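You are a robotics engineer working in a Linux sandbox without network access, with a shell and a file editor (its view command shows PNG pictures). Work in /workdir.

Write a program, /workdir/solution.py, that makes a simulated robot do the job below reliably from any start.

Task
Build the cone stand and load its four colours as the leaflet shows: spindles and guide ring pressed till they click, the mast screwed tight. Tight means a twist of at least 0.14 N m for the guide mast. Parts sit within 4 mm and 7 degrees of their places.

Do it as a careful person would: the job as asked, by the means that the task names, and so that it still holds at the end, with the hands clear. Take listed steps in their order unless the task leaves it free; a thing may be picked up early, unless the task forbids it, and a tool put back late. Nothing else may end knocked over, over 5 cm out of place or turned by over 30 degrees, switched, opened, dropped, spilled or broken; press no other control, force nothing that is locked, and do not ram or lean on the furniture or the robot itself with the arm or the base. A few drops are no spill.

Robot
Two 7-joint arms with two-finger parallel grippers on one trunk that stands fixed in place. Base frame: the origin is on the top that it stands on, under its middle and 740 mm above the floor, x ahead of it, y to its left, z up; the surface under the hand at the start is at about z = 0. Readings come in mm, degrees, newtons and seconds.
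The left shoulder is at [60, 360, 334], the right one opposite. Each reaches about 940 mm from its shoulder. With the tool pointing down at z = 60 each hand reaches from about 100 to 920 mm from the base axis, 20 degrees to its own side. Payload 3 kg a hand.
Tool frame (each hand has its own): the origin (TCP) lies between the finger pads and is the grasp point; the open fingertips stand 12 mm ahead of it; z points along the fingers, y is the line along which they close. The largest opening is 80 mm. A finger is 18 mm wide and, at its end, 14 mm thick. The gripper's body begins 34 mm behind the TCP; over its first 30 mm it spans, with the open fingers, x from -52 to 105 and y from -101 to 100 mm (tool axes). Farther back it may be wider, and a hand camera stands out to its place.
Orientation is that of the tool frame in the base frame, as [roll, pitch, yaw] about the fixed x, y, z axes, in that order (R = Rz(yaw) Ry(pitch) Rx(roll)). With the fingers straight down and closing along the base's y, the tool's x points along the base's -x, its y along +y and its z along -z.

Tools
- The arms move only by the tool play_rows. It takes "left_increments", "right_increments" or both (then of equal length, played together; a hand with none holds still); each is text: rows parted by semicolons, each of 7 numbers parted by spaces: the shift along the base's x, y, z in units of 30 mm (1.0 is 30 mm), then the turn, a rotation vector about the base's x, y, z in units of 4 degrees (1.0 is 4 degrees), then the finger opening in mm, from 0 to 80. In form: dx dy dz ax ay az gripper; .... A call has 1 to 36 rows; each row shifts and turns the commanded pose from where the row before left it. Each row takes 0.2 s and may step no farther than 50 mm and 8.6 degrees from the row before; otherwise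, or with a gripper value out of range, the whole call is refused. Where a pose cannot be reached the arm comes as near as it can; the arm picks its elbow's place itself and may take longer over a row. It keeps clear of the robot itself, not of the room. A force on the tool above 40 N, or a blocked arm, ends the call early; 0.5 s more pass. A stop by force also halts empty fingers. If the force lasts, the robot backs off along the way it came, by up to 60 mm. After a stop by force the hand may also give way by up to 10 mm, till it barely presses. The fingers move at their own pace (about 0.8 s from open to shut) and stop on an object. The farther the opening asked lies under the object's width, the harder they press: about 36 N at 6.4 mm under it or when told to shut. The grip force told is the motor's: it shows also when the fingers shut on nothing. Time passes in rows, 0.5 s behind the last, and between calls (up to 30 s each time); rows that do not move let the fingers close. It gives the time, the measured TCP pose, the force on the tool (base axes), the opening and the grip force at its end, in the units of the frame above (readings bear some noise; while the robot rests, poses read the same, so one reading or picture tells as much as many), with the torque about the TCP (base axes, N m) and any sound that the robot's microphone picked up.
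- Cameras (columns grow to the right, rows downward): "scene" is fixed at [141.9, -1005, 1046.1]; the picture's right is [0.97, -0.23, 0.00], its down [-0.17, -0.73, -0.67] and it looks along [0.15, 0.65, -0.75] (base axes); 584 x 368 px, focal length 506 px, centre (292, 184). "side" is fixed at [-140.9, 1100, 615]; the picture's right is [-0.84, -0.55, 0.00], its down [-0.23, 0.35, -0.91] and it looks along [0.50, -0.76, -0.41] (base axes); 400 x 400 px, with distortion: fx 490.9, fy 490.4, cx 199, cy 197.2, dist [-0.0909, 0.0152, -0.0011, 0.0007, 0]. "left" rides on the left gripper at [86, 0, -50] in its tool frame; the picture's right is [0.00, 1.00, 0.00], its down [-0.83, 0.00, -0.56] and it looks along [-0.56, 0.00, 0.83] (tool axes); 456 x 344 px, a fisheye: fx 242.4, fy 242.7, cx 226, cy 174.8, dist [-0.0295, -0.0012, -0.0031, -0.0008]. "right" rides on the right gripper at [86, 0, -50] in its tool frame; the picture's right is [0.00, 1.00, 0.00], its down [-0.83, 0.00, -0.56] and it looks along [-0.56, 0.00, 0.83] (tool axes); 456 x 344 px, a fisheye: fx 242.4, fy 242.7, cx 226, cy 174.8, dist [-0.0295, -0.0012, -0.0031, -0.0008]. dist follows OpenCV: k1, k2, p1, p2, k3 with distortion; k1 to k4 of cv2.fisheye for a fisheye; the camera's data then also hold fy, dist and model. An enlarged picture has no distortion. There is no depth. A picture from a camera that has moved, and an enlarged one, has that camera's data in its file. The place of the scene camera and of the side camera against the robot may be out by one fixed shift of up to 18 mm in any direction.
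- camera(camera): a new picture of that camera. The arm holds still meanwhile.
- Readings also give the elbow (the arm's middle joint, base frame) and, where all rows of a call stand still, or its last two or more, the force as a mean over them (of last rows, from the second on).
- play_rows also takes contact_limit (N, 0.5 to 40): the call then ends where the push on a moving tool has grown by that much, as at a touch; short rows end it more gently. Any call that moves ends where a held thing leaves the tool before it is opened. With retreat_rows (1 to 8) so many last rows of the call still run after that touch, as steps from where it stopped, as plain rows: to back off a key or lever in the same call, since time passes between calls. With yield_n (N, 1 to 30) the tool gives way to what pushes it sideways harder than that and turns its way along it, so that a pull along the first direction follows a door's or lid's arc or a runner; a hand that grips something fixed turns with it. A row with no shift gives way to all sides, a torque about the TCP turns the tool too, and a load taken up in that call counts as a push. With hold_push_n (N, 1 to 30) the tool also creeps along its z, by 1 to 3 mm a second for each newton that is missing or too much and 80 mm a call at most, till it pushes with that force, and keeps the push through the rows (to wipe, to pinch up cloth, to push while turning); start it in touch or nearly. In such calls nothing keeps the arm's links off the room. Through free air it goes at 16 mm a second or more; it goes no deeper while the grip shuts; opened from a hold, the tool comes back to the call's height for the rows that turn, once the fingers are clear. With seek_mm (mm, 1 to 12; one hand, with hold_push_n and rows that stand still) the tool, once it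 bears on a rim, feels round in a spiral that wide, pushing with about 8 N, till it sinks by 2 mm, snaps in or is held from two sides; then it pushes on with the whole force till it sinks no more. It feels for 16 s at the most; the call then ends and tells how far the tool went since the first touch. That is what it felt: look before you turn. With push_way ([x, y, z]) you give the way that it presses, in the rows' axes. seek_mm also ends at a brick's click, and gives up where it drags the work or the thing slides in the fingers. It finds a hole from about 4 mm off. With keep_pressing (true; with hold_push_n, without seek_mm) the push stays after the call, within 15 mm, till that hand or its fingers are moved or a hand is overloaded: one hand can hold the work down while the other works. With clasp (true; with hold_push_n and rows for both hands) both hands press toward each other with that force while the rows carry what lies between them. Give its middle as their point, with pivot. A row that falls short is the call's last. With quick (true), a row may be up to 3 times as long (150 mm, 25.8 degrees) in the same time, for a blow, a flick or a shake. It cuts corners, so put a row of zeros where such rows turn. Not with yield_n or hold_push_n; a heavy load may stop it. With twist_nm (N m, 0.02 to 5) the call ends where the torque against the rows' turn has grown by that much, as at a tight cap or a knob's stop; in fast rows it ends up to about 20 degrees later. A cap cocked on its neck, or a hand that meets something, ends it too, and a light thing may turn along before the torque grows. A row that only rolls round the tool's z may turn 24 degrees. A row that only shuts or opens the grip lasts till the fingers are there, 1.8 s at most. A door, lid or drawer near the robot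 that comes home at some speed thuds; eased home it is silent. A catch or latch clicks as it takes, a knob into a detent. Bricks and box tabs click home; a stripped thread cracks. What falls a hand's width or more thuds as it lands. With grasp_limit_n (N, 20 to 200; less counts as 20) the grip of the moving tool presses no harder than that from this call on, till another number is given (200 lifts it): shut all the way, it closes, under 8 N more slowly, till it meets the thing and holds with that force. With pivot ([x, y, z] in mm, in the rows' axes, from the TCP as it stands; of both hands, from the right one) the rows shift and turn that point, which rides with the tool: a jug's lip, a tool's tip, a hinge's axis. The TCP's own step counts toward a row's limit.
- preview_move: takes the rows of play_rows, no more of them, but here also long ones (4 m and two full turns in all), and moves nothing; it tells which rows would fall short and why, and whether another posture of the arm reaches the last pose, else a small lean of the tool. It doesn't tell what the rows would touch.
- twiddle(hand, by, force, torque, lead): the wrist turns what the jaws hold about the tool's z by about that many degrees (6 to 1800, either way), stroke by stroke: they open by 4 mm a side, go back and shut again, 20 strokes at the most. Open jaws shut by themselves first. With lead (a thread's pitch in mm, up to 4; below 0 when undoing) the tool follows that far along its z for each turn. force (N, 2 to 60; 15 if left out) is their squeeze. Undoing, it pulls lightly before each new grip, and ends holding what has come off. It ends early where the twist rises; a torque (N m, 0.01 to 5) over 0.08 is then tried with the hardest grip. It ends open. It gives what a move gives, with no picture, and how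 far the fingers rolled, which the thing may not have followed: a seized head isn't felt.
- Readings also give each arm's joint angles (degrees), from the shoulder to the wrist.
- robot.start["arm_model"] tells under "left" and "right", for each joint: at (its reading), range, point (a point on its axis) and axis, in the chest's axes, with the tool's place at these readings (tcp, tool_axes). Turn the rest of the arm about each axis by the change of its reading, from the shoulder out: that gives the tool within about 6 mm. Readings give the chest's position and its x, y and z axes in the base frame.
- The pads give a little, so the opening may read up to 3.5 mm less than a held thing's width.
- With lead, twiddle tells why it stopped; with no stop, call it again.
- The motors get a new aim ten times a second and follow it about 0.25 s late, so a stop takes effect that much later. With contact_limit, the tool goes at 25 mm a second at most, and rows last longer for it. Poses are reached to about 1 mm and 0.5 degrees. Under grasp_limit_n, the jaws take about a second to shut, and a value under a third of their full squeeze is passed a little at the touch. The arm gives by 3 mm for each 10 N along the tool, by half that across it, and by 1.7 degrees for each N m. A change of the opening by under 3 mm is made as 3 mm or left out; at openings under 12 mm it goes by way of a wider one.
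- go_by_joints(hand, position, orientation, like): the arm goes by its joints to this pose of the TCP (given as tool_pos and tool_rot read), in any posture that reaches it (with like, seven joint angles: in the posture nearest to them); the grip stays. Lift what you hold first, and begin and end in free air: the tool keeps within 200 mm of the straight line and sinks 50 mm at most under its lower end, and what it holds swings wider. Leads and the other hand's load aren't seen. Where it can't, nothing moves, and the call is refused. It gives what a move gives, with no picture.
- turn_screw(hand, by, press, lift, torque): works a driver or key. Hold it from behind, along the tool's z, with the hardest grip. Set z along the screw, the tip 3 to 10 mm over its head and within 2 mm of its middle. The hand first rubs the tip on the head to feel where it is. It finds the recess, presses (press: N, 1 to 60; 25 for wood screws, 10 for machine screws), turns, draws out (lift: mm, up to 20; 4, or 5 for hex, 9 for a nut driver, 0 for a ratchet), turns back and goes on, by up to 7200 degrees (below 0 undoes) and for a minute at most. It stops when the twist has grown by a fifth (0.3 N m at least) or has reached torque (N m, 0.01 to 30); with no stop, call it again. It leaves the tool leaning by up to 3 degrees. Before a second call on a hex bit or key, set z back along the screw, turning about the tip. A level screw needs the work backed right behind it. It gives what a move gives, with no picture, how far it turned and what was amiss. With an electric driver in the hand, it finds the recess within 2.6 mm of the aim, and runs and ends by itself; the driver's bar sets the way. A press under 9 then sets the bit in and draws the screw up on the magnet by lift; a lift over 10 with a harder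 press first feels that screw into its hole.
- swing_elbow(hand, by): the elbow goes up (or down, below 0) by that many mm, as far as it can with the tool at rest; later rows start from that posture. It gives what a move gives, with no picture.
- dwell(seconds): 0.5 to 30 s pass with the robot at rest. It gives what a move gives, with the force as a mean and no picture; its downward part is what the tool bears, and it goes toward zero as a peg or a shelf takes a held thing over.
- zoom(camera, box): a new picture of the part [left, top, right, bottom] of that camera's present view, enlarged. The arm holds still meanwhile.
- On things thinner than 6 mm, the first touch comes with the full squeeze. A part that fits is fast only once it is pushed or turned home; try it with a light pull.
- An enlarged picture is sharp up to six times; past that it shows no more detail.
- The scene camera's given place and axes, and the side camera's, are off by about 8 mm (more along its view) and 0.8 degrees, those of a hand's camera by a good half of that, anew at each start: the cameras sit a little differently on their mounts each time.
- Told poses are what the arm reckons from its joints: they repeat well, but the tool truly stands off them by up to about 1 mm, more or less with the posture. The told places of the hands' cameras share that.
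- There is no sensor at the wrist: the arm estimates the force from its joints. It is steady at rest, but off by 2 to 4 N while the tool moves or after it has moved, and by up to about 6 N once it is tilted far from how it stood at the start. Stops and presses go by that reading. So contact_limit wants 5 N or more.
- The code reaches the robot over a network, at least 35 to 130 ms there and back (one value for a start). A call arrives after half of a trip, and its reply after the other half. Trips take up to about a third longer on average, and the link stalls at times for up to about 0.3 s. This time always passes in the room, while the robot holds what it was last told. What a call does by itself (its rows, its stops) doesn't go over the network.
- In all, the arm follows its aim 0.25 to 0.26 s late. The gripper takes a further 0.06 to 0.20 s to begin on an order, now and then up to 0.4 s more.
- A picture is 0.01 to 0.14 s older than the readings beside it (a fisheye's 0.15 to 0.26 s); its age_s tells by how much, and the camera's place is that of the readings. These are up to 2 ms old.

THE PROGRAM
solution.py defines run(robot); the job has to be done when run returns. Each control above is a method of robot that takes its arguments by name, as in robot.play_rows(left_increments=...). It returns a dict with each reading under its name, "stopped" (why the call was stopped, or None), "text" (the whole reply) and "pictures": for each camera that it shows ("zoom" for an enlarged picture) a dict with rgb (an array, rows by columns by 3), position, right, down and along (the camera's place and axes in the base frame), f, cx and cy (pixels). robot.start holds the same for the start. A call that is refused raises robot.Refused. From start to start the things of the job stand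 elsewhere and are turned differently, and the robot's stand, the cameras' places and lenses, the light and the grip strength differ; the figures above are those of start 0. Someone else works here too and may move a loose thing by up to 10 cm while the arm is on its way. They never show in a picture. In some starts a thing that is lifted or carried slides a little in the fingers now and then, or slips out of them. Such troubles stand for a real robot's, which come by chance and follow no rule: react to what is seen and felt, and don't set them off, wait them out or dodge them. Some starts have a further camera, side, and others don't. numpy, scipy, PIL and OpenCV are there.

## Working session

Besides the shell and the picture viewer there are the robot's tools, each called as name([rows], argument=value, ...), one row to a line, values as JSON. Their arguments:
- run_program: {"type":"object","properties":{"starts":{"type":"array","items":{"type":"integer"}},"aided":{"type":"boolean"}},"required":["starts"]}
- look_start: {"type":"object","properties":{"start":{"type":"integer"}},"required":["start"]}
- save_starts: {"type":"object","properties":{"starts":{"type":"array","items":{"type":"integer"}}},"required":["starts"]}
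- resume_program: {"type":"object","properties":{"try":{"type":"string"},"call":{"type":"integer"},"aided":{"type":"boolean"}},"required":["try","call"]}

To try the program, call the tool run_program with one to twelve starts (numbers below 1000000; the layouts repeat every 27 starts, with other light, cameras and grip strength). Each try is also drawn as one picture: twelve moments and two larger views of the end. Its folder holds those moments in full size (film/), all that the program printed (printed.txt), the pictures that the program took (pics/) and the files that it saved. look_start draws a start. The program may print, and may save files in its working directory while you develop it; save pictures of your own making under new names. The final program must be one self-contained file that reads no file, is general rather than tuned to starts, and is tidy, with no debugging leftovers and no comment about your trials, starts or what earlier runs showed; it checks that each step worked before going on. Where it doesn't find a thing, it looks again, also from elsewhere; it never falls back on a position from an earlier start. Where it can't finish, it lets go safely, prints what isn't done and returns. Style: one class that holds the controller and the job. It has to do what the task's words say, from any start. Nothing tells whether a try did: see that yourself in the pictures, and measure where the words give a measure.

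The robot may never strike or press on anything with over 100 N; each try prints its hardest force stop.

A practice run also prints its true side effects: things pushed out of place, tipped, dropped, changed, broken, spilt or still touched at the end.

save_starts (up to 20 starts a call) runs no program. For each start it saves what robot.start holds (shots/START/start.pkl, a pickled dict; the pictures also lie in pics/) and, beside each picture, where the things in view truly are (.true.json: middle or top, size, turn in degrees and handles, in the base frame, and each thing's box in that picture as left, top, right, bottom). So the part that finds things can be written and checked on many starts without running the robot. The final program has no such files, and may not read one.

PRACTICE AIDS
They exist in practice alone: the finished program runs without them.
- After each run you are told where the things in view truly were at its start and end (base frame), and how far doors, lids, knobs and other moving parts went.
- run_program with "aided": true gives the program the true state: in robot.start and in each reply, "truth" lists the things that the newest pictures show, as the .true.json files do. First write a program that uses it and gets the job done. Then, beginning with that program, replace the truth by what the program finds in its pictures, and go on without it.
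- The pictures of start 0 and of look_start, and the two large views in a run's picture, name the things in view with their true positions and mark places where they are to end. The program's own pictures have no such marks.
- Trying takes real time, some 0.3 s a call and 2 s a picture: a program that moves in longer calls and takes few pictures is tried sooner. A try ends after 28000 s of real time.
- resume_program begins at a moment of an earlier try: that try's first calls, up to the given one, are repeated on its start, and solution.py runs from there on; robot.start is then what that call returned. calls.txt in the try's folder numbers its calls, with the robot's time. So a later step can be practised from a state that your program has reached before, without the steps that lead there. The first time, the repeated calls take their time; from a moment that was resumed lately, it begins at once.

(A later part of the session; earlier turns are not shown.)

```bash
cd /workdir; cat src/60_job.py dev/hooks.py dev/off.py dev/sv.py dev/t5.py dev/mk.sh dev/lg.sh; sed -n 120,145p src/00_head.py; diff <(sed -n 1,400p dev/src_v1/00_head.py) src/00_head.py | head -5
```

```text
    # ------------------------------------------------------------------ taking parts up

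    def fit_spokes(self, view, foot, spoke, turn):
        """The way of one of the ring's spokes near a guess, from its eight eyes."""
        ways = [self.yawed(self.bearing(spoke) + angle)[:, 0] for angle in range(0, 360, 45)]
        edges = np.vstack([self.circle(foot + EYE_CIRCLE * way + EYE_TOP * UP, radius, 12)
                           for way in ways for radius in (2, 5)])
        _, turned, score = self.match(view, edges[self.in_sight(view, edges[:, :3])], foot, self.level_freedoms(1.5, turn))
        return turned @ ways[0], score

    def look_closely(self, hand, thing):
        """Measures a part that the hand hovers over."""
        part = PARTS[thing.kind]
        sunk = BLOCK_TOP if thing.slot is not None else -np.inf
        view = self.look(hand, thing.foot + part["middle"] * thing.axis, part["frame"])
        foot, axis, score = self.recognise(view, thing, thing.foot, thing.axis, self.level_freedoms(12), sunk_below=sunk)
        if score < 0.9 * part["sure"]:
            raise self.Trouble("the %s is not where it was" % thing.name)
        thing.foot, thing.axis = foot, axis
        if thing.kind == "ring":
            thing.spoke, score = self.fit_spokes(view, foot, thing.spoke, 24)
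            if score < 0.4:
                raise self.Trouble("the ring's spokes are not clear")

    def approach(self, thing, seat):
        """Brings a hand over a part, following it if it has been moved. Returns the hand and the grip's pose."""
        for _ in range(4):
            hand, heading, lean = self.choose_grip(thing, seat)
            self.park(self.other(hand), thing.foot)
            self.arms[hand].opening = PARTS[thing.kind]["opening"]
            expected = thing.foot
            self.travel(hand, self.hover_pose(thing, self.grip_pose(thing, heading, lean)))
            self.refresh(self.look(hand))
            if np.linalg.norm(thing.foot - expected) > 14:
                continue
            self.look_closely(hand, thing)
            grip = self.grip_pose(thing, heading, lean)
            poses = self.between(hand, self.hover_pose(thing, grip), grip, (0, 0.5, 0.8, 1), False)
            if self.sweep(hand, poses, self.joints(hand), self.surroundings(hand, [thing]), self.arms[hand].opening)[0] > 0:
                return hand, grip
            thing.failed.append((hand, grip))
        raise self.Trouble("no hand got over the %s" % thing.name)

    def grasp(self, thing, seat):
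        """Closes a hand on a part where it stands; returns the hand."""
        part = PARTS[thing.kind]
        hand, grip = self.approach(thing, seat)
        thing.failed.append((hand, grip))
        self.leg(hand, self.raised(grip, self.pose(hand)[2] - grip[2] - 10))
        self.glide(hand, grip, contact_limit=12)
        if not self.arrived(hand, grip):
            raise self.Trouble("the %s hand met something on its way down to the %s" % (hand, thing.name))
        self.set_opening(hand, part["squeeze"])
        if not self.grips(hand, thing):
            self.set_opening(hand, part["opening"])
            raise self.Trouble("the fingers missed the %s" % thing.name)
        thing.failed.pop()
        self.arms[hand].held = self.holding(thing, *self.measured(hand))
        thing.foot = thing.slot = thing.seat = None
        return hand

    def grips(self, hand, thing):
        """Whether the fingers' opening and force are those of a hold on this part."""
        if thing.kind != "pad":
            return abs(self.state[hand + "_width"] - PARTS[thing.kind]["width"]) < 4.5
        if self.state[hand + "_grasp_force"] < PAD_GRIP or not self.settled:
            self.call("dwell", seconds=1.0)
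        return self.state[hand + "_grasp_force"] >= PAD_GRIP

    def check_grip(self, hand):
        held = self.arms[hand].held
        if held is not None and not self.grips(hand, held.thing):
            self.lose(hand)

    def lose(self, hand):
        """Notes that the part has left the hand."""
        arm = self.arms[hand]
        thing, arm.held = arm.held.thing, None
        raise self.Trouble("the %s slipped out of the %s hand" % (thing.name, hand))

    def check_hold(self, hand):
        """Looks at how the part lies in the fingers now."""
        self.check_grip(hand)
        held = self.arms[hand].held
        part = PARTS[held.thing.kind]
        foot, axis = self.carried(held, *self.measured(hand))
        view = self.look(hand, foot + part["middle"] * axis, part["frame"] + 12)
        place, axes = view.tool
        closing = axes[:, 1]
        aside = [*(2 * closing), 0, 0, 0]
        slide = [[*(14 * axis), 0, 0, 0], [*(5 * np.cross(closing, axis)), 0, 0, 0], [0, 0, 0, *(16 * closing)], aside]
        stayed = self.fit_part(view, held.thing, foot, axis, [aside])
        slid = self.fit_part(view, held.thing, foot, axis, slide, foot + part["grip"] * axis, reluctance=0.06)
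        self.note_hold(hand, stayed, slid)
        foot, axis, score = slid if slid[2] > stayed[2] + 0.08 else stayed
        if score < 0.4:
            raise self.Trouble("it is not clear how the %s lies in the fingers" % held.thing.name)
        held.foot, held.axis = (foot - place) @ axes, axis @ axes

    # ------------------------------------------------------------------ putting parts on

    def present(self, hand, seat):
        """Brings the held part over its seat and measures both. Returns the heading."""
        held = self.arms[hand].held
        for _ in range(3):
            spheres, here = self.surroundings(hand), (self.pose(hand), self.joints(hand))
            ways = [way for way in self.placings(hand, held, seat, spheres)[:8]
                    if self.route(hand, *here, way[2], spheres, self.load(held))[0] is not None][:1]
            if not ways:
                break
            _, heading, over = ways[0]
            self.travel(hand, over)
            self.refresh(self.look(hand))
            self.check_hold(hand)
            now = self.seat_poses(held, seat, heading)[0]
            if np.linalg.norm((now - over)[:2]) < 8 and abs(now[4] - over[4]) < 5:
                return heading
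        raise self.Trouble("the %s could not be brought over its seat" % held.thing.name)

    def sight_pin(self, hand, seat):
        """Measures a held pin's tip and its hole in one picture. Returns the hole's middle."""
        held, hole = self.arms[hand].held, self.on(self.plate, seat, PLATE_TOP)
        foot, axis = self.carried(held, *self.measured(hand))
        view = self.look(hand, (foot + hole) / 2 + 8 * UP, 26)
        shift, _, score = self.match(view, self.circle(hole, HOLE_RADIUS, 32), hole, self.level_freedoms(4))
        tip, _, fit = self.fit_part(view, held.thing, foot, axis, self.level_freedoms(3), least_shown=0.15)
        if min(score, fit) < GOOD_FIT:
            raise self.Trouble("the %s's tip or its hole is not clear" % held.thing.name)
        held.foot = (tip - view.tool[0]) @ view.tool[1]
        self.note("pin", shift, score, tip - foot, fit)
        return hole + shift

    def held_foot(self, hand):
        return self.carried(self.arms[hand].held, *self.measured(hand))[0]

    def nudge(self, hand, shift, count=1, **options):
        return self.rows(hand, [(np.asarray(shift, float) / count, np.zeros(3))] * count, **options)

    def lower(self, hand, foot, heading):
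        """Lowers the held part straight down till its foot is at a point or it touches."""
        goal = self.held_pose(self.arms[hand].held, foot, heading)
        self.leg(hand, self.raised(goal, self.pose(hand)[2] - goal[2] - 4))
        self.glide(hand, goal, contact_limit=10)

    def enter_hole(self, hand, seat, heading):
        """Sets a pin's tip into its hole, dabbing round the place where it is seen if need be."""
        hole = self.sight_pin(hand, seat)
        self.lower(hand, hole + 3 * UP, heading)
        for offset in [np.zeros(3), *self.circle(np.zeros(3), 1.5, 6)[:, :3], *self.circle(np.zeros(3), 3.0, 10)[:, :3]]:
            for _ in range(2):
                miss = (hole + offset - self.held_foot(hand)) * [1, 1, 0]
                if np.linalg.norm(miss) > 0.6:
                    self.nudge(hand, miss)
            self.nudge(hand, (hole - self.held_foot(hand) - 4.5 * UP) * UP, 7, contact_limit=6)
            if self.held_foot(hand)[2] < hole[2] - 2.5:
                return
            self.nudge(hand, 3 * UP)
        raise self.Trouble("the %s did not find its hole" % self.arms[hand].held.thing.name)

    def mount(self, hand, seat):
        """Brings the held part to its seat and sets it into its hole or over its pin."""
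        heading, held = self.present(hand, seat), self.arms[hand].held
        if held.thing.kind in PIN_IN_BLOCK:
            self.enter_hole(hand, seat, heading)
        elif held.thing.kind == "ring":
            self.lower(hand, self.on(self.plate, seat, PARTS["ring"]["entry"] - 4), heading)
        else:
            last = self.seat_poses(held, seat, heading)[1]
            height = self.carried(held, last[:3], self.axes(last))[0][2]
            self.lower(hand, self.on(self.plate, seat, height - 1), heading)
            if self.held_foot(hand)[2] > height + 12:
                raise self.Trouble("the %s did not go down its spindle" % held.thing.name)

    def press_home(self, hand):
        """Pushes the held part down till it clicks."""
        thing = self.arms[hand].held.thing
        seeking = dict(seek_mm=4) if thing.kind == "ring" else {}
        for force in (22, 30, 30):
            text = self.rest(hand, 8, hold_push_n=force, push_way=[0, 0, -1], **seeking)["text"]
            thing.fast = any(sound in text.partition("heard")[2] for sound in ("snap", "click"))
            if thing.fast:
                return
        if self.held_foot(hand)[2] > PARTS[thing.kind]["entry"] - 2.5:
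            raise self.Trouble("the %s did not go onto its seat" % thing.name)

    def tighten(self, hand):
        """Screws the held mast in till it is tight; the fingers end open."""
        arm = self.arms[hand]
        self.nudge(hand, -3 * UP, 3, contact_limit=6)
        for _ in range(4):
            reply = self.call("twiddle", hand=hand, by=1800, force=15, lead=MAST_PITCH, torque=MAST_TWIST)
            arm.aim = self.measured(hand)
            arm.held.thing.fast = "rose to the torque" in reply["text"]
            if arm.held.thing.fast:
                return

    def let_go(self, hand, seat):
        """Opens the fingers round a part on its seat and lifts the hand off it."""
        arm = self.arms[hand]
        thing, arm.held = arm.held.thing, None
        part = PARTS[thing.kind]
        thing.seat, thing.foot, thing.axis = seat, self.on(self.plate, seat, part["home"]), UP
        self.set_opening(hand, part["opening"])
        pose = self.pose(hand)
        self.leg(hand, self.raised(pose, max(self.hover_pose(thing, pose)[2], 135) - pose[2]), speed=15.0)

    def check_seat(self, hand, thing):
        """Looks whether a part is on its seat and home."""
        part = PARTS[thing.kind]
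        view = self.look(hand, thing.foot + part["middle"] * UP, part["frame"] + 8)
        foot, _, score = self.fit_part(view, thing, thing.foot + 3 * UP, UP, self.level_freedoms(3, lift=12),
                                       sunk_below=PLATE_TOP, reluctance=0.04)
        self.note_seat(hand, thing, (foot, _, score))
        if score < 0.4:
            thing.foot = thing.seat = None
            raise self.Trouble("the %s is not on its seat" % thing.name)
        home = foot[2] < part["home"] + 3
        thing.done = {"mast": home and thing.fast, "pad": home, "cone": home}.get(thing.kind, home or thing.fast)
        if not thing.done:
            thing.foot[2] = max(foot[2], part["home"])
            raise self.Trouble("the %s is not home" % thing.name)

    def holder(self, thing):
        return next((hand for hand in HANDS if self.arms[hand].held and self.arms[hand].held.thing is thing), None)

    def back_off(self):
        """Lifts the working hand, with whatever it holds, clear of the work."""
        for hand in HANDS:
            arm, pose = self.arms[hand], self.pose(hand)
            if arm.facing is None:
                height = pose[2] + max(0, CARRY_FLOOR - (pose[2] if arm.held is None else self.held_foot(hand)[2]))
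                self.glide(hand, self.raised(pose, height - pose[2] + 10), contact_limit=20)

    def search(self, thing):
        """Looks for a part that is not where it was: first from over the hand's place, then over the table."""
        hand = next(hand for hand in HANDS if self.arms[hand].facing is None)
        here = self.pose(hand)[:2]
        for point in (here, (380, 0), (360, 260), (360, -260)):
            for height in (260, 330):
                for lean in (25, 10, -10):
                    pose = np.array([*point, height, self.bearing(np.array([*point, 0]) - self.arms[hand].foot) + 180, lean])
                    if self.sweep(hand, [pose], None, self.surroundings(hand), 80)[0] > 20:
                        break
                else:
                    continue
                self.arms[hand].opening = 80.0
                self.travel(hand, pose)
                view = self.look(hand)
                if thing.kind not in PIN_IN_BLOCK and self.find_loose([view], [thing]):
                    return
                break
        raise self.Trouble("the %s was not found" % thing.name)

    def put_on(self, thing, seat):
        """One step of the leaflet: from wherever the part is, till it is seen to be home."""
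        hand = self.holder(thing)
        if hand is None and thing.foot is None:
            self.search(thing)
        mounted = thing.seat is not None and thing.kind in ("mast", "spindle", "ring")
        if hand is None:
            hand = self.grasp(thing, seat)
            if not mounted:
                self.leg(hand, self.raised(self.pose(hand), 30), speed=12.0)
        if not mounted:
            self.mount(hand, seat)
        if thing.kind == "mast":
            self.tighten(hand)
        elif thing.kind in ("spindle", "ring"):
            self.press_home(hand)
        self.let_go(hand, seat)
        self.check_seat(hand, thing)

    def persist(self, step, *arguments):
        """Does a step, and again after backing off where it fails."""
        for tries_left in reversed(range(4)):
            try:
                return step(*arguments)
            except self.Trouble as trouble:
                if not tries_left:
                    raise
                print("Trying again:", trouble)
                self.back_off()

    def run(self):
        self.survey()
        for hand in HANDS[::-1]:
            self.calibrate(hand)
        parts = {kind: [thing for thing in self.things if thing.kind == kind] for kind in PARTS}
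        cones = [next(cone for cone in parts["cone"] if cone.tint == colour) for colour in self.plan]
        steps = [(parts["mast"][0], CENTRE), *zip(parts["spindle"], CORNERS), *zip(parts["pad"], CORNERS),
                 *zip(cones, CORNERS), (parts["ring"][0], CENTRE)]
        for thing, seat in steps:
            self.persist(self.put_on, thing, seat)
        for hand in HANDS:
            if self.arms[hand].facing is None:
                self.withdraw(hand)


def run(robot):
    ConeStand(robot).run()


# ======== development hooks ========
import pickle as _pk, traceback as _tb, time as _time
np.set_printoptions(precision=1, suppress=True, linewidth=200)
_LOG = []; _VIEWS = []; _N = [0]
def _log(*a):
    _LOG.append('%3d ' % _N[0] + ' '.join(str(x) for x in a))
_call = ConeStand.call
def _call2(self, name, **k):
    _N[0] += 1
    r = _call(self, name, **k)
    t = r['text']
    extra = [l for l in t.split('\n') if any(w in l for w in ('heard', 'stopped', 'out of reach', 'went since', 'rolled', 'fall'))]
    h = k.get('hand') or ('left' if 'left_increments' in k else 'right')
    if extra or name == 'twiddle':
        _log('  !', name, h, 't=%.0f' % r['t'], np.array(r[h + '_tool_pos']), 'F', r[h + '_contact_force'], 'T', r[h + '_wrist_torque'], 'w', r[h + '_width'], r[h + '_grasp_force'], ' | '.join(extra)[:330])
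    return r
ConeStand.call = _call2
_look = ConeStand.look
def _look2(self, hand, point=None, radius=None):
    v = _look(self, hand, point, radius)
    import copy
    held = self.arms[hand].held
    _VIEWS.append(dict(n=_N[0], hand=hand, pic=v.lens, tool=v.tool, width=v.opening, truth=self.state.get('truth'), tag=_tb.extract_stack()[-2].name,
                       snap=copy.deepcopy(dict(things=self.things, plate=self.plate, block=self.block, sheet=self.sheet, held=held,
                                               err=self.arms[hand].camera_error, white=self.arms[hand].white, exposure=self.arms[hand].exposure))))
    return v
ConeStand.look = _look2
_TN = {'mast': 'guide mast', 'spindle': 'cone spindle', 'pad': 'felt pad', 'cone': 'embroidery cone', 'ring': 'guide ring'}
def _true(self, thing, foot, axis):
    T = [t for t in (self.state.get('truth') or []) if _TN[thing.kind] in t['name']]
    if not T: return ''
    mid = foot + axis * PARTS[thing.kind]['outline'][-1][1] / 2
    t = min(T, key=lambda t: np.linalg.norm(mid - t['centre']))
    return 'true-est %s tilt %s' % (t['centre'] - mid, t['tilt'])
def _wrap(name, after=None):
    f = getattr(ConeStand, name)
    def g(self, *a, **k):
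        try:
            r = f(self, *a, **k)
        except ConeStand.Trouble as e:
            if not getattr(e, 'seen', 0): e.seen = 1; _log('TROUBLE', name, e)
            raise
        if after: after(self, r, *a, **k)
        return r
    setattr(ConeStand, name, g)
_wrap('survey', lambda s, r: _log('survey', s.plate, s.block, s.sheet, s.plan, [t.name for t in s.things if t.foot is None]))
_wrap('calibrate', lambda s, r, h: _log('cal', h, s.arms[h].camera_error, s.plate))
_wrap('choose_grip', lambda s, r, t, *a, **k: _log('GRIP', t.name, t.foot, r[0], np.array(r[1:3], float)))
_wrap('look_closely', lambda s, r, h, t: _log('  close', t.foot, _true(s, t, t.foot, t.axis)))
_wrap('grasp', lambda s, r, t, *a, **k: _log('  picked', s.state[r + '_width'], s.state[r + '_grasp_force']))
_wrap('press_home', lambda s, r, h, *a, **k: _log('  pressed', s.held_foot(h)))
_wrap('mount', lambda s, r, h, *a, **k: _log('  mounted', s.held_foot(h)))
def _gl(s, r, h, goal, *a, **k):
    d = s.pose(h) - goal; d[3] = s.wrap(d[3])
    if np.abs(d).max() > 2 and not r['stopped']: _log('  off pose', h, d, s.state[h + '_contact_force'], s.joints(h))
_wrap('glide', _gl)
_wrap('put_on'); _wrap('lose'); _wrap('present'); _wrap('search', lambda s, r, t: _log('  found', t.foot, t.axis))
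_wrap('set_plate', lambda s, r, p: _log('  plate', p) if s.plan else None)
def _nh(self, hand, a, b):
    held = self.arms[hand].held; place, axes = self.measured(hand); foot, axis = self.carried(held, place, axes); y = axes[:, 1]; x = np.cross(y, axis)
    sh = lambda f: '[%.1f %.1f %.1f %.1f] %.2f' % ((f[0] - foot) @ x, (f[0] - foot) @ y, (f[0] - foot) @ axis, np.degrees(np.cross(axis, f[1]) @ y), f[2])
    _log('  hold', held.thing.kind, '%.2f' % a[2], sh(b), 'SLID' if b[2] > a[2] + 0.08 else '', _true(self, held.thing, foot, axis), 'w', self.state[hand + '_width'], self.state[hand + '_grasp_force'])
ConeStand.note_hold = _nh
ConeStand.note = lambda s, *a: _log('  ', *[np.round(x, 2).tolist() if not isinstance(x, str) else x for x in a])
ConeStand.note_seat = lambda s, h, t, fit: _log('  seat fit', fit[0] - t.foot, '%.2f' % fit[2], _true(s, t, t.foot, t.axis))
def run(robot):
    c = ConeStand(robot); t0 = _time.process_time(); t1 = _time.time()
    try:
        c.run()
    except Exception:
        _log(_tb.format_exc()); print(_tb.format_exc()[-120:])
    _log('cpu', _time.process_time() - t0, 'real', _time.time() - t1, 't', c.state['t'])
    open('log.txt', 'w').write('\n'.join(_LOG) + '\n')
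    _pk.dump(dict(views=_VIEWS, start={k: v for k, v in robot.start.items()}), open('data.pkl', 'wb'))
import sys,pickle,glob,numpy as np,cv2,time
from types import SimpleNamespace
from scipy.spatial.transform import Rotation
def build():
    src=''.join(open(f).read() for f in sorted(glob.glob('/workdir/src/*.py')))
    G={'__name__':'sol'}; exec(compile(src,'sol','exec'),G); return G
G=build()
def make(start):
    class Refused(Exception): pass
    return G['ConeStand'](SimpleNamespace(start=start,Refused=Refused))
def mkview(c,hand,pic,tool,width=80):
    c.state[hand+'_tool_pos']=tool[0]; c.state[hand+'_tool_rot']=Rotation.from_matrix(tool[1]).as_euler('xyz',degrees=True); c.state[hand+'_width']=width
    return c.view(hand,pic)
def draw(c,v,edges,k=1.0,im=None,col=(0,255,0)):
    if im is None:
        im=cv2.resize(np.ascontiguousarray(v.lens['rgb'][:,:,::-1]),None,fx=k,fy=k,interpolation=cv2.INTER_CUBIC); im=(255*(im/255.)**0.65).astype(np.uint8)
    for u in c.project(v,edges[:,:3]):
        if np.abs(u).max()<2000: cv2.circle(im,tuple(((u+.5)*k*16-8).astype(int)),12,col,-1,cv2.LINE_AA,4)
    return im
def grid(ims,cols,out):
    H=max(i.shape[0] for i in ims); W=max(i.shape[1] for i in ims)
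    ims=[cv2.copyMakeBorder(i,0,H-i.shape[0],0,W-i.shape[1],0) for i in ims]
    while len(ims)%cols: ims.append(ims[0]*0)
    cv2.imwrite(out,np.vstack([np.hstack(ims[r:r+cols]) for r in range(0,len(ims),cols)]))
UP=np.array([0,0,1.])
def loadrun(r):
    r=sorted(glob.glob('/workdir/runs/%s*'%r))[0]
    d=pickle.load(open(r+'/data.pkl','rb')); return d
def restore(d,e,c=None):
    import copy
    c=c or make(d['start']); s=copy.deepcopy(e['snap']); h=e['hand']
    c.things,c.plate,c.block,c.sheet=s['things'],s['plate'],s['block'],s['sheet']
    for a in c.arms.values(): a.held=None
    c.arms[h].held=s['held']; c.arms[h].camera_error=s['err']; c.arms[h].white=s['white']; c.arms[h].exposure=s.get('exposure',1.0)
    return c,mkview(c,h,e['pic'],e['tool'],e['width'])
def at(d,n): return [e for e in d['views'] if e['n']==n][0]
np.set_printoptions(precision=2,suppress=True,linewidth=160)
# usage: sv.py run n1 n2 ... : montage of views, with the believed places of things drawn
import sys; sys.path.insert(0,'/workdir/dev')
from off import *
ims=[]; d=None
for a in sys.argv[1:]:
    if 'start' in a: d=loadrun(a); continue
    e=min(d['views'],key=lambda e:abs(e['n']-int(a))); c,v=restore(d,e)
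    ed=[np.zeros((0,6))]+[c.circle(t.foot,8,12) for t in c.things if t.foot is not None]
    im=draw(c,v,np.vstack(ed),520/v.lens['rgb'].shape[1]); cv2.putText(im,'%d %s'%(e['n'],e['tag']),(5,15),0,0.5,(0,0,255),1); ims.append(im)
grid(ims,min(3,len(ims)),'/tmp/a.png')
from off import *
from tr import truth
np.set_printoptions(precision=0,suppress=True,linewidth=160)
def setup(s):
    st=pickle.load(open(f'/workdir/shots/{s}/start.pkl','rb')); c=make(st); U=truth(s)
    g=lambda n:[t for t in U if n in t['name']]
    b=g('base')[0]; c.plate=np.array([*b['centre'][:2],b['yaw']+90.])
    if g('leaflet'):
        l=g('leaflet')[0]; a=l['yaw']+90; c.sheet=np.array([*(l['centre'][:2]-96*c.yawed(a)[:2,0]),a])
    pins=g('mast')+g('cone spindle')
    p=pins[0]; a=p['yaw']+90
    if not g('mast'): return None
    c.block=np.array([*(p['centre'][:2]-100*c.yawed(a)[:2,0]),a])
    for th,sl in zip(c.things[:5],(100,50,0,-50,-100)): th.slot=sl
    c.set_block(c.block)
    for th,t in zip(c.things[5:9],g('pad')): th.foot=np.array([*t['centre'][:2],0.])
    for th in c.things[9:]:
        t=g(th.tint+' embroidery' if th.kind=='cone' else 'guide ring')
        if t: th.foot=np.array([*t[0]['centre'][:2],0.])
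    return c
if __name__=='__main__':
  for s in map(int,sys.argv[1:]):
    c=setup(s)
    if c is None: continue
    c.arms['left'].facing=0.; out=[]; t0=time.time()
    seats=[G['CENTRE'],*G['CORNERS'],*G['CORNERS'],*G['CORNERS'],G['CENTRE']]
    for th,seat in zip(c.things,seats):
        if th.foot is None: out.append('?'); continue
        try:
            h,hd,ln=c.choose_grip(th,seat); out.append('%s%s%d'%(th.kind[0],h[0].upper(),ln))
            c.arms[h].facing=None; o=c.other(h); c.arms[o].facing=c.parked_angles(o,th.foot)[0]
        except c.Trouble as e: out.append('FAIL %s %s'%(th.kind,th.foot))
        th.slot=None; th.seat=seat; th.foot=c.on(c.plate,seat,G['PARTS'][th.kind]['home'])
    print(s,' '.join(out),round(time.time()-t0),flush=True)
cd /workdir; cat src/*.py dev/hooks.py > solution.py; python -m py_compile solution.py && echo built
# usage: lg.sh run from to
awk -v a=${2:-0} -v b=${3:-9999} '$1+0>=a && $1+0<=b && $1 ~ /^[0-9]+$/' /workdir/runs/$1*/log.txt | grep -v "  plate \[" | sed -e 's/; the commanded pose.*//' -e 's/play_rows //' -e 's/stopped in row [0-9]* ([a-z]* hand)://' -e 's/the force on the tool changed by as much as was asked/TOUCH/' -e 's/  */ /g' | cut -c1-${W:-210}
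    def new_place(slab, point, entry, home, tilt=0.0):
        """A place for a part: a point on a slab, the heights of the foot as it enters and as it rests, its tilt."""
        return SimpleNamespace(slab=slab, point=tuple(point), entry=entry, home=home, tilt=tilt)

4a5
> A slab (table, base plate, pin block, leaflet) lies at [x, y, yaw].
15a17,24
> TABLE = ((0.0, 820.0), (-680.0, 680.0))
> 
```

```bash
cd /workdir; sed -n 85,135p src/00_head.py; head -30 src/10_arm.py; grep -n "def " src/*.py | awk -F'def ' '{print $2}' | cut -d'(' -f1 | sort | uniq -d; grep -n "def unit\|def yawed\|def axes\|def wrap\|def bearing\|def raised" -A6 src/*.py | head -80
```

```text
    [[-24, -95, -160], [24, 95, -100]]], float)
PINCH = np.array([0.0, 0.0, 3.5])
CARRY_FLOOR, SLIDE_ROOM = 120.0, 18.0
MAX_ROWS = 36


class ConeStand:
    """The controller of both arms and their cameras, and the job itself."""

    class Trouble(Exception):
        """A step did not work out; it may be tried again."""

    class Stuck(Exception):
        """The job cannot go on."""

    def __init__(self, robot):
        self.robot = robot
        self.state = dict(robot.start)
        self.settled = True
        self.arms = {hand: self.describe_arm(hand) for hand in HANDS}
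        self.slabs = {"table": np.zeros(3), "plate": None, "block": None, "sheet": None}
        self.things = ([self.new_thing("mast", "guide mast", "black")]
                       + [self.new_thing("spindle", "spindle", "black") for _ in CORNERS]
                       + [self.new_thing("pad", "felt pad", "felt") for _ in CORNERS]
                       + [self.new_thing("cone", colour + " cone", colour) for colour in COLOURS]
                       + [self.new_thing("ring", "guide ring", "orange")])
        self.colour_plan = None

    @staticmethod
    def new_thing(kind, name, tint):
        """A part: where it is (foot, axis, a spoke's way), the place that it is in, and the one it is meant for."""
        return SimpleNamespace(kind=kind, name=name, tint=tint, foot=None, axis=UP, spoke=np.array([1.0, 0, 0]),
                               place=None, goal=None, fast=False, done=False, failed=[])

    @staticmethod
    def new_place(slab, point, entry, home, tilt=0.0):
        """A place for a part: a point on a slab, the heights of the foot as it enters and as it rests, its tilt."""
        return SimpleNamespace(slab=slab, point=tuple(point), entry=entry, home=home, tilt=tilt)

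    def frame_along(self, axis):
        first = self.unit(np.cross([0, 1, 0] if abs(axis[1]) < 0.8 else [1, 0, 0], axis))
        return np.array([first, np.cross(axis, first), axis]).T

    @staticmethod
    def tilt(axis):
        return float(np.degrees(np.arccos(np.clip(axis[2], -1, 1))))

    @staticmethod
    def apart(first, second):
        """The level distance between two points."""
        return float(np.hypot(first[0] - second[0], first[1] - second[1]))

    @staticmethod
    def among(thing, things):
        return any(thing is one for one in things)

    def on(self, slab, point, height):
        """A point given in a slab's frame."""
        return np.array([slab[0], slab[1], height]) + self.yawed(slab[2])[:, :2] @ np.asarray(point, float)

    def at(self, place, height):
        return self.on(self.slabs[place.slab], place.point, height)

    def on_sheet(self, sheet, right, up):
        """A point of the leaflet, given from the middle of its lower edge."""
        slant = np.radians(SHEET_SLANT)
        return self.on(sheet, (up * np.sin(slant), -right), up * np.cos(slant))

    # ------------------------------------------------------------------ readings and kinematics
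run
```

View /workdir/start0/pics/000_scene.png

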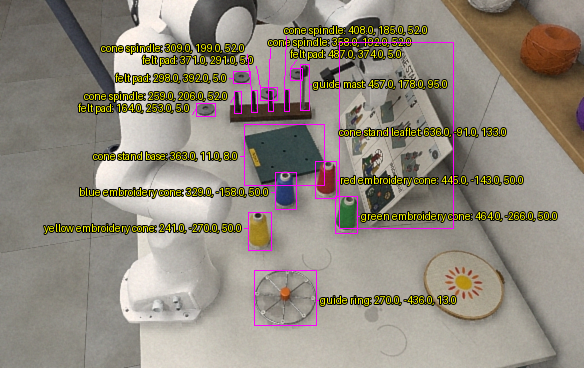

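```bash
cd /workdir; grep -n "def unit\|def yawed\|def axes\|def wrap\|def bearing\|def raised" dev/src_v1/*.py; sed -n 1,50p dev/src_v1/10_arm.py; tail -50 dev/src_v1/00_head.py; cat dev/tr.py; cat shots/0/pics/000_scene.true.json | head -60
```

```text
dev/src_v1/00_head.py:105:    def wrap(angle, period=360.0):
dev/src_v1/00_head.py:109:    def unit(vector):
dev/src_v1/00_head.py:113:    def bearing(vector):
dev/src_v1/00_head.py:117:    def yawed(angle):
dev/src_v1/00_head.py:121:    def axes(self, pose):
dev/src_v1/00_head.py:127:    def raised(pose, by):
    # ------------------------------------------------------------------ readings and kinematics

    def call(self, name, **arguments):
        reply = getattr(self.robot, name)(**arguments)
        self.state.update({key: value for key, value in reply.items() if key != "pictures"})
        self.settled = name in ("camera", "zoom", "dwell")
        return reply

    def measured(self, hand):
        """The tool's place and axes as read."""
        turn = Rotation.from_euler("xyz", self.state[hand + "_tool_rot"], degrees=True)
        return np.array(self.state[hand + "_tool_pos"], float), turn.as_matrix()

    def pose(self, hand):
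        place, turn = self.measured(hand)
        heading = self.bearing(turn[:, 1]) + 90
        lean = np.degrees(np.arctan2(turn[2, 0], -turn[2, 2]))
        return np.array([*place, heading, lean])

    def joints(self, hand):
        return np.array(self.state[hand + "_joint angles"], float)

    def describe_arm(self, hand):
        model, chest = self.state["arm_model"][hand], np.array(self.state["chest position"])
        axis = self.unit(np.array(model["axis"], float))
        cross = np.array([np.cross(np.eye(3), a) for a in axis])
        place, turn = self.measured(hand)
        picture = self.state["pictures"][hand]
        view = np.array([picture["right"], picture["down"], picture["along"]]).T
        return SimpleNamespace(
            at=np.array(model["at"]), limits=np.array(model["range"]), point=np.array(model["point"]) + chest,
            axis=axis, cross=cross, cross2=cross @ cross, tcp=np.array(model["tcp"]) + chest,
            tool=Rotation.from_matrix(np.array(model["tool_axes"]).T).as_matrix(), side=np.sign(axis[0, 2]),
            foot=(np.array(model["point"][0]) + chest) * [1, 1, 0], aim=(place, turn), opening=80.0,
            held=None, facing=None, lens=picture, mount=(turn.T @ (picture["position"] - place), turn.T @ view),
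            camera_error=np.zeros(6), white=None, exposure=1.0)

    def forward(self, hand, angles):
        """The tool's place and axes, and a point and the direction of each joint's axis."""
        arm = self.arms[hand]
        change = np.radians(angles - arm.at)[:, None, None]
        turns = np.eye(3) + np.sin(change) * arm.cross + (1 - np.cos(change)) * arm.cross2
        turn, shift, points, axes = np.eye(3), np.zeros(3), [], []
        for point, axis, step in zip(arm.point, arm.axis, turns):
            points.append(turn @ point + shift)
            axes.append(turn @ axis)
            turn = turn @ step
            shift = points[-1] - turn @ point
        return turn @ arm.tcp + shift, turn @ arm.tool, np.array(points), np.array(axes)

    class Trouble(Exception):
        """A step did not work out; it may be tried again."""

    def __init__(self, robot):
        self.robot = robot
        self.state = dict(robot.start)
        self.arms = {hand: self.describe_arm(hand) for hand in HANDS}
        self.plate = self.block = self.sheet = None
        self.things = ([self.new_thing("mast", "guide mast", "black")]
                       + [self.new_thing("spindle", "spindle", "black") for _ in CORNERS]
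                       + [self.new_thing("pad", "felt pad", "felt") for _ in CORNERS]
                       + [self.new_thing("cone", colour + " cone", colour) for colour in COLOURS]
                       + [self.new_thing("ring", "guide ring", "orange")])
        self.plan = None
        self.settled = True

    @staticmethod
    def new_thing(kind, name, tint):
        """A part: where it is (foot, axis, a spoke's way), its slot in the block or its seat on the plate."""
        return SimpleNamespace(kind=kind, name=name, tint=tint, foot=None, axis=UP, spoke=np.array([1.0, 0, 0]),
                               slot=None, seat=None, fast=False, done=False, failed=[])

    # ------------------------------------------------------------------ small geometry

    @staticmethod
    def wrap(angle, period=360.0):
        return (angle + period / 2) % period - period / 2

    @staticmethod
    def unit(vector):
        return vector / np.maximum(np.linalg.norm(vector, axis=-1, keepdims=True), 1e-9)

    @staticmethod
    def bearing(vector):
        return float(np.degrees(np.arctan2(vector[1], vector[0])))

    @staticmethod
    def yawed(angle):
        c, s = np.cos(np.radians(angle)), np.sin(np.radians(angle))
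        return np.array([[c, -s, 0], [s, c, 0], [0, 0, 1]])

    def axes(self, pose):
        """The tool's axes (columns) at a hand pose."""
        c, s = np.cos(np.radians(pose[4])), np.sin(np.radians(pose[4]))
        return self.yawed(pose[3]) @ np.array([[c, 0, s], [0, -1, 0], [s, 0, -c]])

    @staticmethod
    def raised(pose, by):
        return pose + np.array([0, 0, by, 0, 0])

import json,glob
def truth(s):
    T={}
    for f in glob.glob(f'/workdir/shots/{s%27}/pics/*.true.json')+glob.glob(f'/workdir/shots/{s%27+27}/pics/*.true.json'):
        for t in json.load(open(f))['things']:
            if not any(k[0]==t['name'] and abs(k[1][0]-t['centre'][0])<3 and abs(k[1][1]-t['centre'][1])<3 for k in T): T[(t['name'],tuple(t['centre']))]=t
    return list(T.values())
{"time_s": 0.0, "things": [{"name": "cone stand base", "centre": [363.0, 11.0, 8.0], "size": [190.0, 190.0, 15.0], "yaw": -85.0, "tilt": 0, "foot_top_z": [0.0, 15.0], "box": [244, 124, 324, 185]}, {"name": "felt pad", "centre": [164.0, 253.0, 5.0], "size": [56.0, 56.0, 9.0], "yaw": -68.0, "tilt": 0, "foot_top_z": [0.0, 9.0], "box": [196, 103, 215, 116]}, {"name": "red embroidery cone", "centre": [445.0, -143.0, 50.0], "size": [56.0, 56.0, 100.0], "yaw": -72.0, "tilt": 0, "foot_top_z": [0.0, 100.0], "box": [315, 161, 336, 198]}, {"name": "felt pad", "centre": [298.0, 392.0, 5.0], "size": [56.0, 56.0, 9.0], "yaw": -55.0, "tilt": 0, "foot_top_z": [0.0, 9.0], "box": [233, 71, 250, 83]}, {"name": "yellow embroidery cone", "centre": [241.0, -270.0, 50.0], "size": [56.0, 56.0, 100.0], "yaw": -78.0, "tilt": 0, "foot_top_z": [0.0, 100.0], "box": [248, 212, 271, 250]}, {"name": "felt pad", "centre": [371.0, 291.0, 5.0], "size": [56.0, 56.0, 9.0], "yaw": -83.0, "tilt": 0, "foot_top_z": [0.0, 9.0], "box": [260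, 87, 277, 100]}, {"name": "green embroidery cone", "centre": [464.0, -266.0, 50.0], "size": [56.0, 56.0, 100.0], "yaw": -76.0, "tilt": 0, "foot_top_z": [0.0, 100.0], "box": [335, 196, 357, 233]}, {"name": "felt pad", "centre": [487.0, 374.0, 5.0], "size": [56.0, 56.0, 9.0], "yaw": -116.0, "tilt": 0, "foot_top_z": [0.0, 9.0], "box": [290, 68, 302, 80]}, {"name": "blue embroidery cone", "centre": [329.0, -158.0, 50.0], "size": [56.0, 56.0, 100.0], "yaw": -102.0, "tilt": 0, "foot_top_z": [0.0, 100.0], "box": [275, 172, 296, 209]}, {"name": "cone spindle", "centre": [259.0, 206.0, 52.0], "size": [17.0, 17.0, 84.0], "yaw": -98.0, "tilt": 0, "foot_top_z": [10.0, 94.0], "box": [234, 91, 241, 113]}, {"name": "cone spindle", "centre": [309.0, 199.0, 52.0], "size": [17.0, 17.0, 84.0], "yaw": -98.0, "tilt": 0, "foot_top_z": [10.0, 94.0], "box": [251, 90, 257, 112]}, {"name": "cone spindle", "centre": [358.0, 192.0, 52.0], "size": [17.0, 17.0, 84.0], "yaw": -98.0, "tilt": 0, "foot_top_z": [10.0, 94.0], "box": [268, 90, 273, 111]}, {"name": "cone spindle", "centre": [408.0, 185.0, 52.0], "size": [17.0, 17.0, 84.0], "yaw": -98.0, "tilt": 0, "foot_top_z": [10.0, 94.0], "box": [284, 89, 289, 111]}, {"name": "guide mast", "centre": [457.0, 178.0, 95.0], "size": [24.0, 24.0, 172.0], "yaw": -98.0, "tilt": 0, "foot_top_z": [9.0, 181.0], "box": [300, 64, 309, 110]}, {"name": "guide ring", "centre": [270.0, -436.0, 13.0], "size": [142.0, 142.0, 26.0], "yaw": -107.0, "tilt": 0, "foot_top_z": [0.0, 26.0], "box": [254, 270, 316, 325]}, {"name": "cone stand leaflet", "centre": [636.0, -91.0, 133.0], "size": [420.0, 193.0, 265.0], "yaw": -96.0, "tilt": 0, "foot_top_z": [0.0, 265.0], "box": [339, 42, 453, 228]}]}
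```

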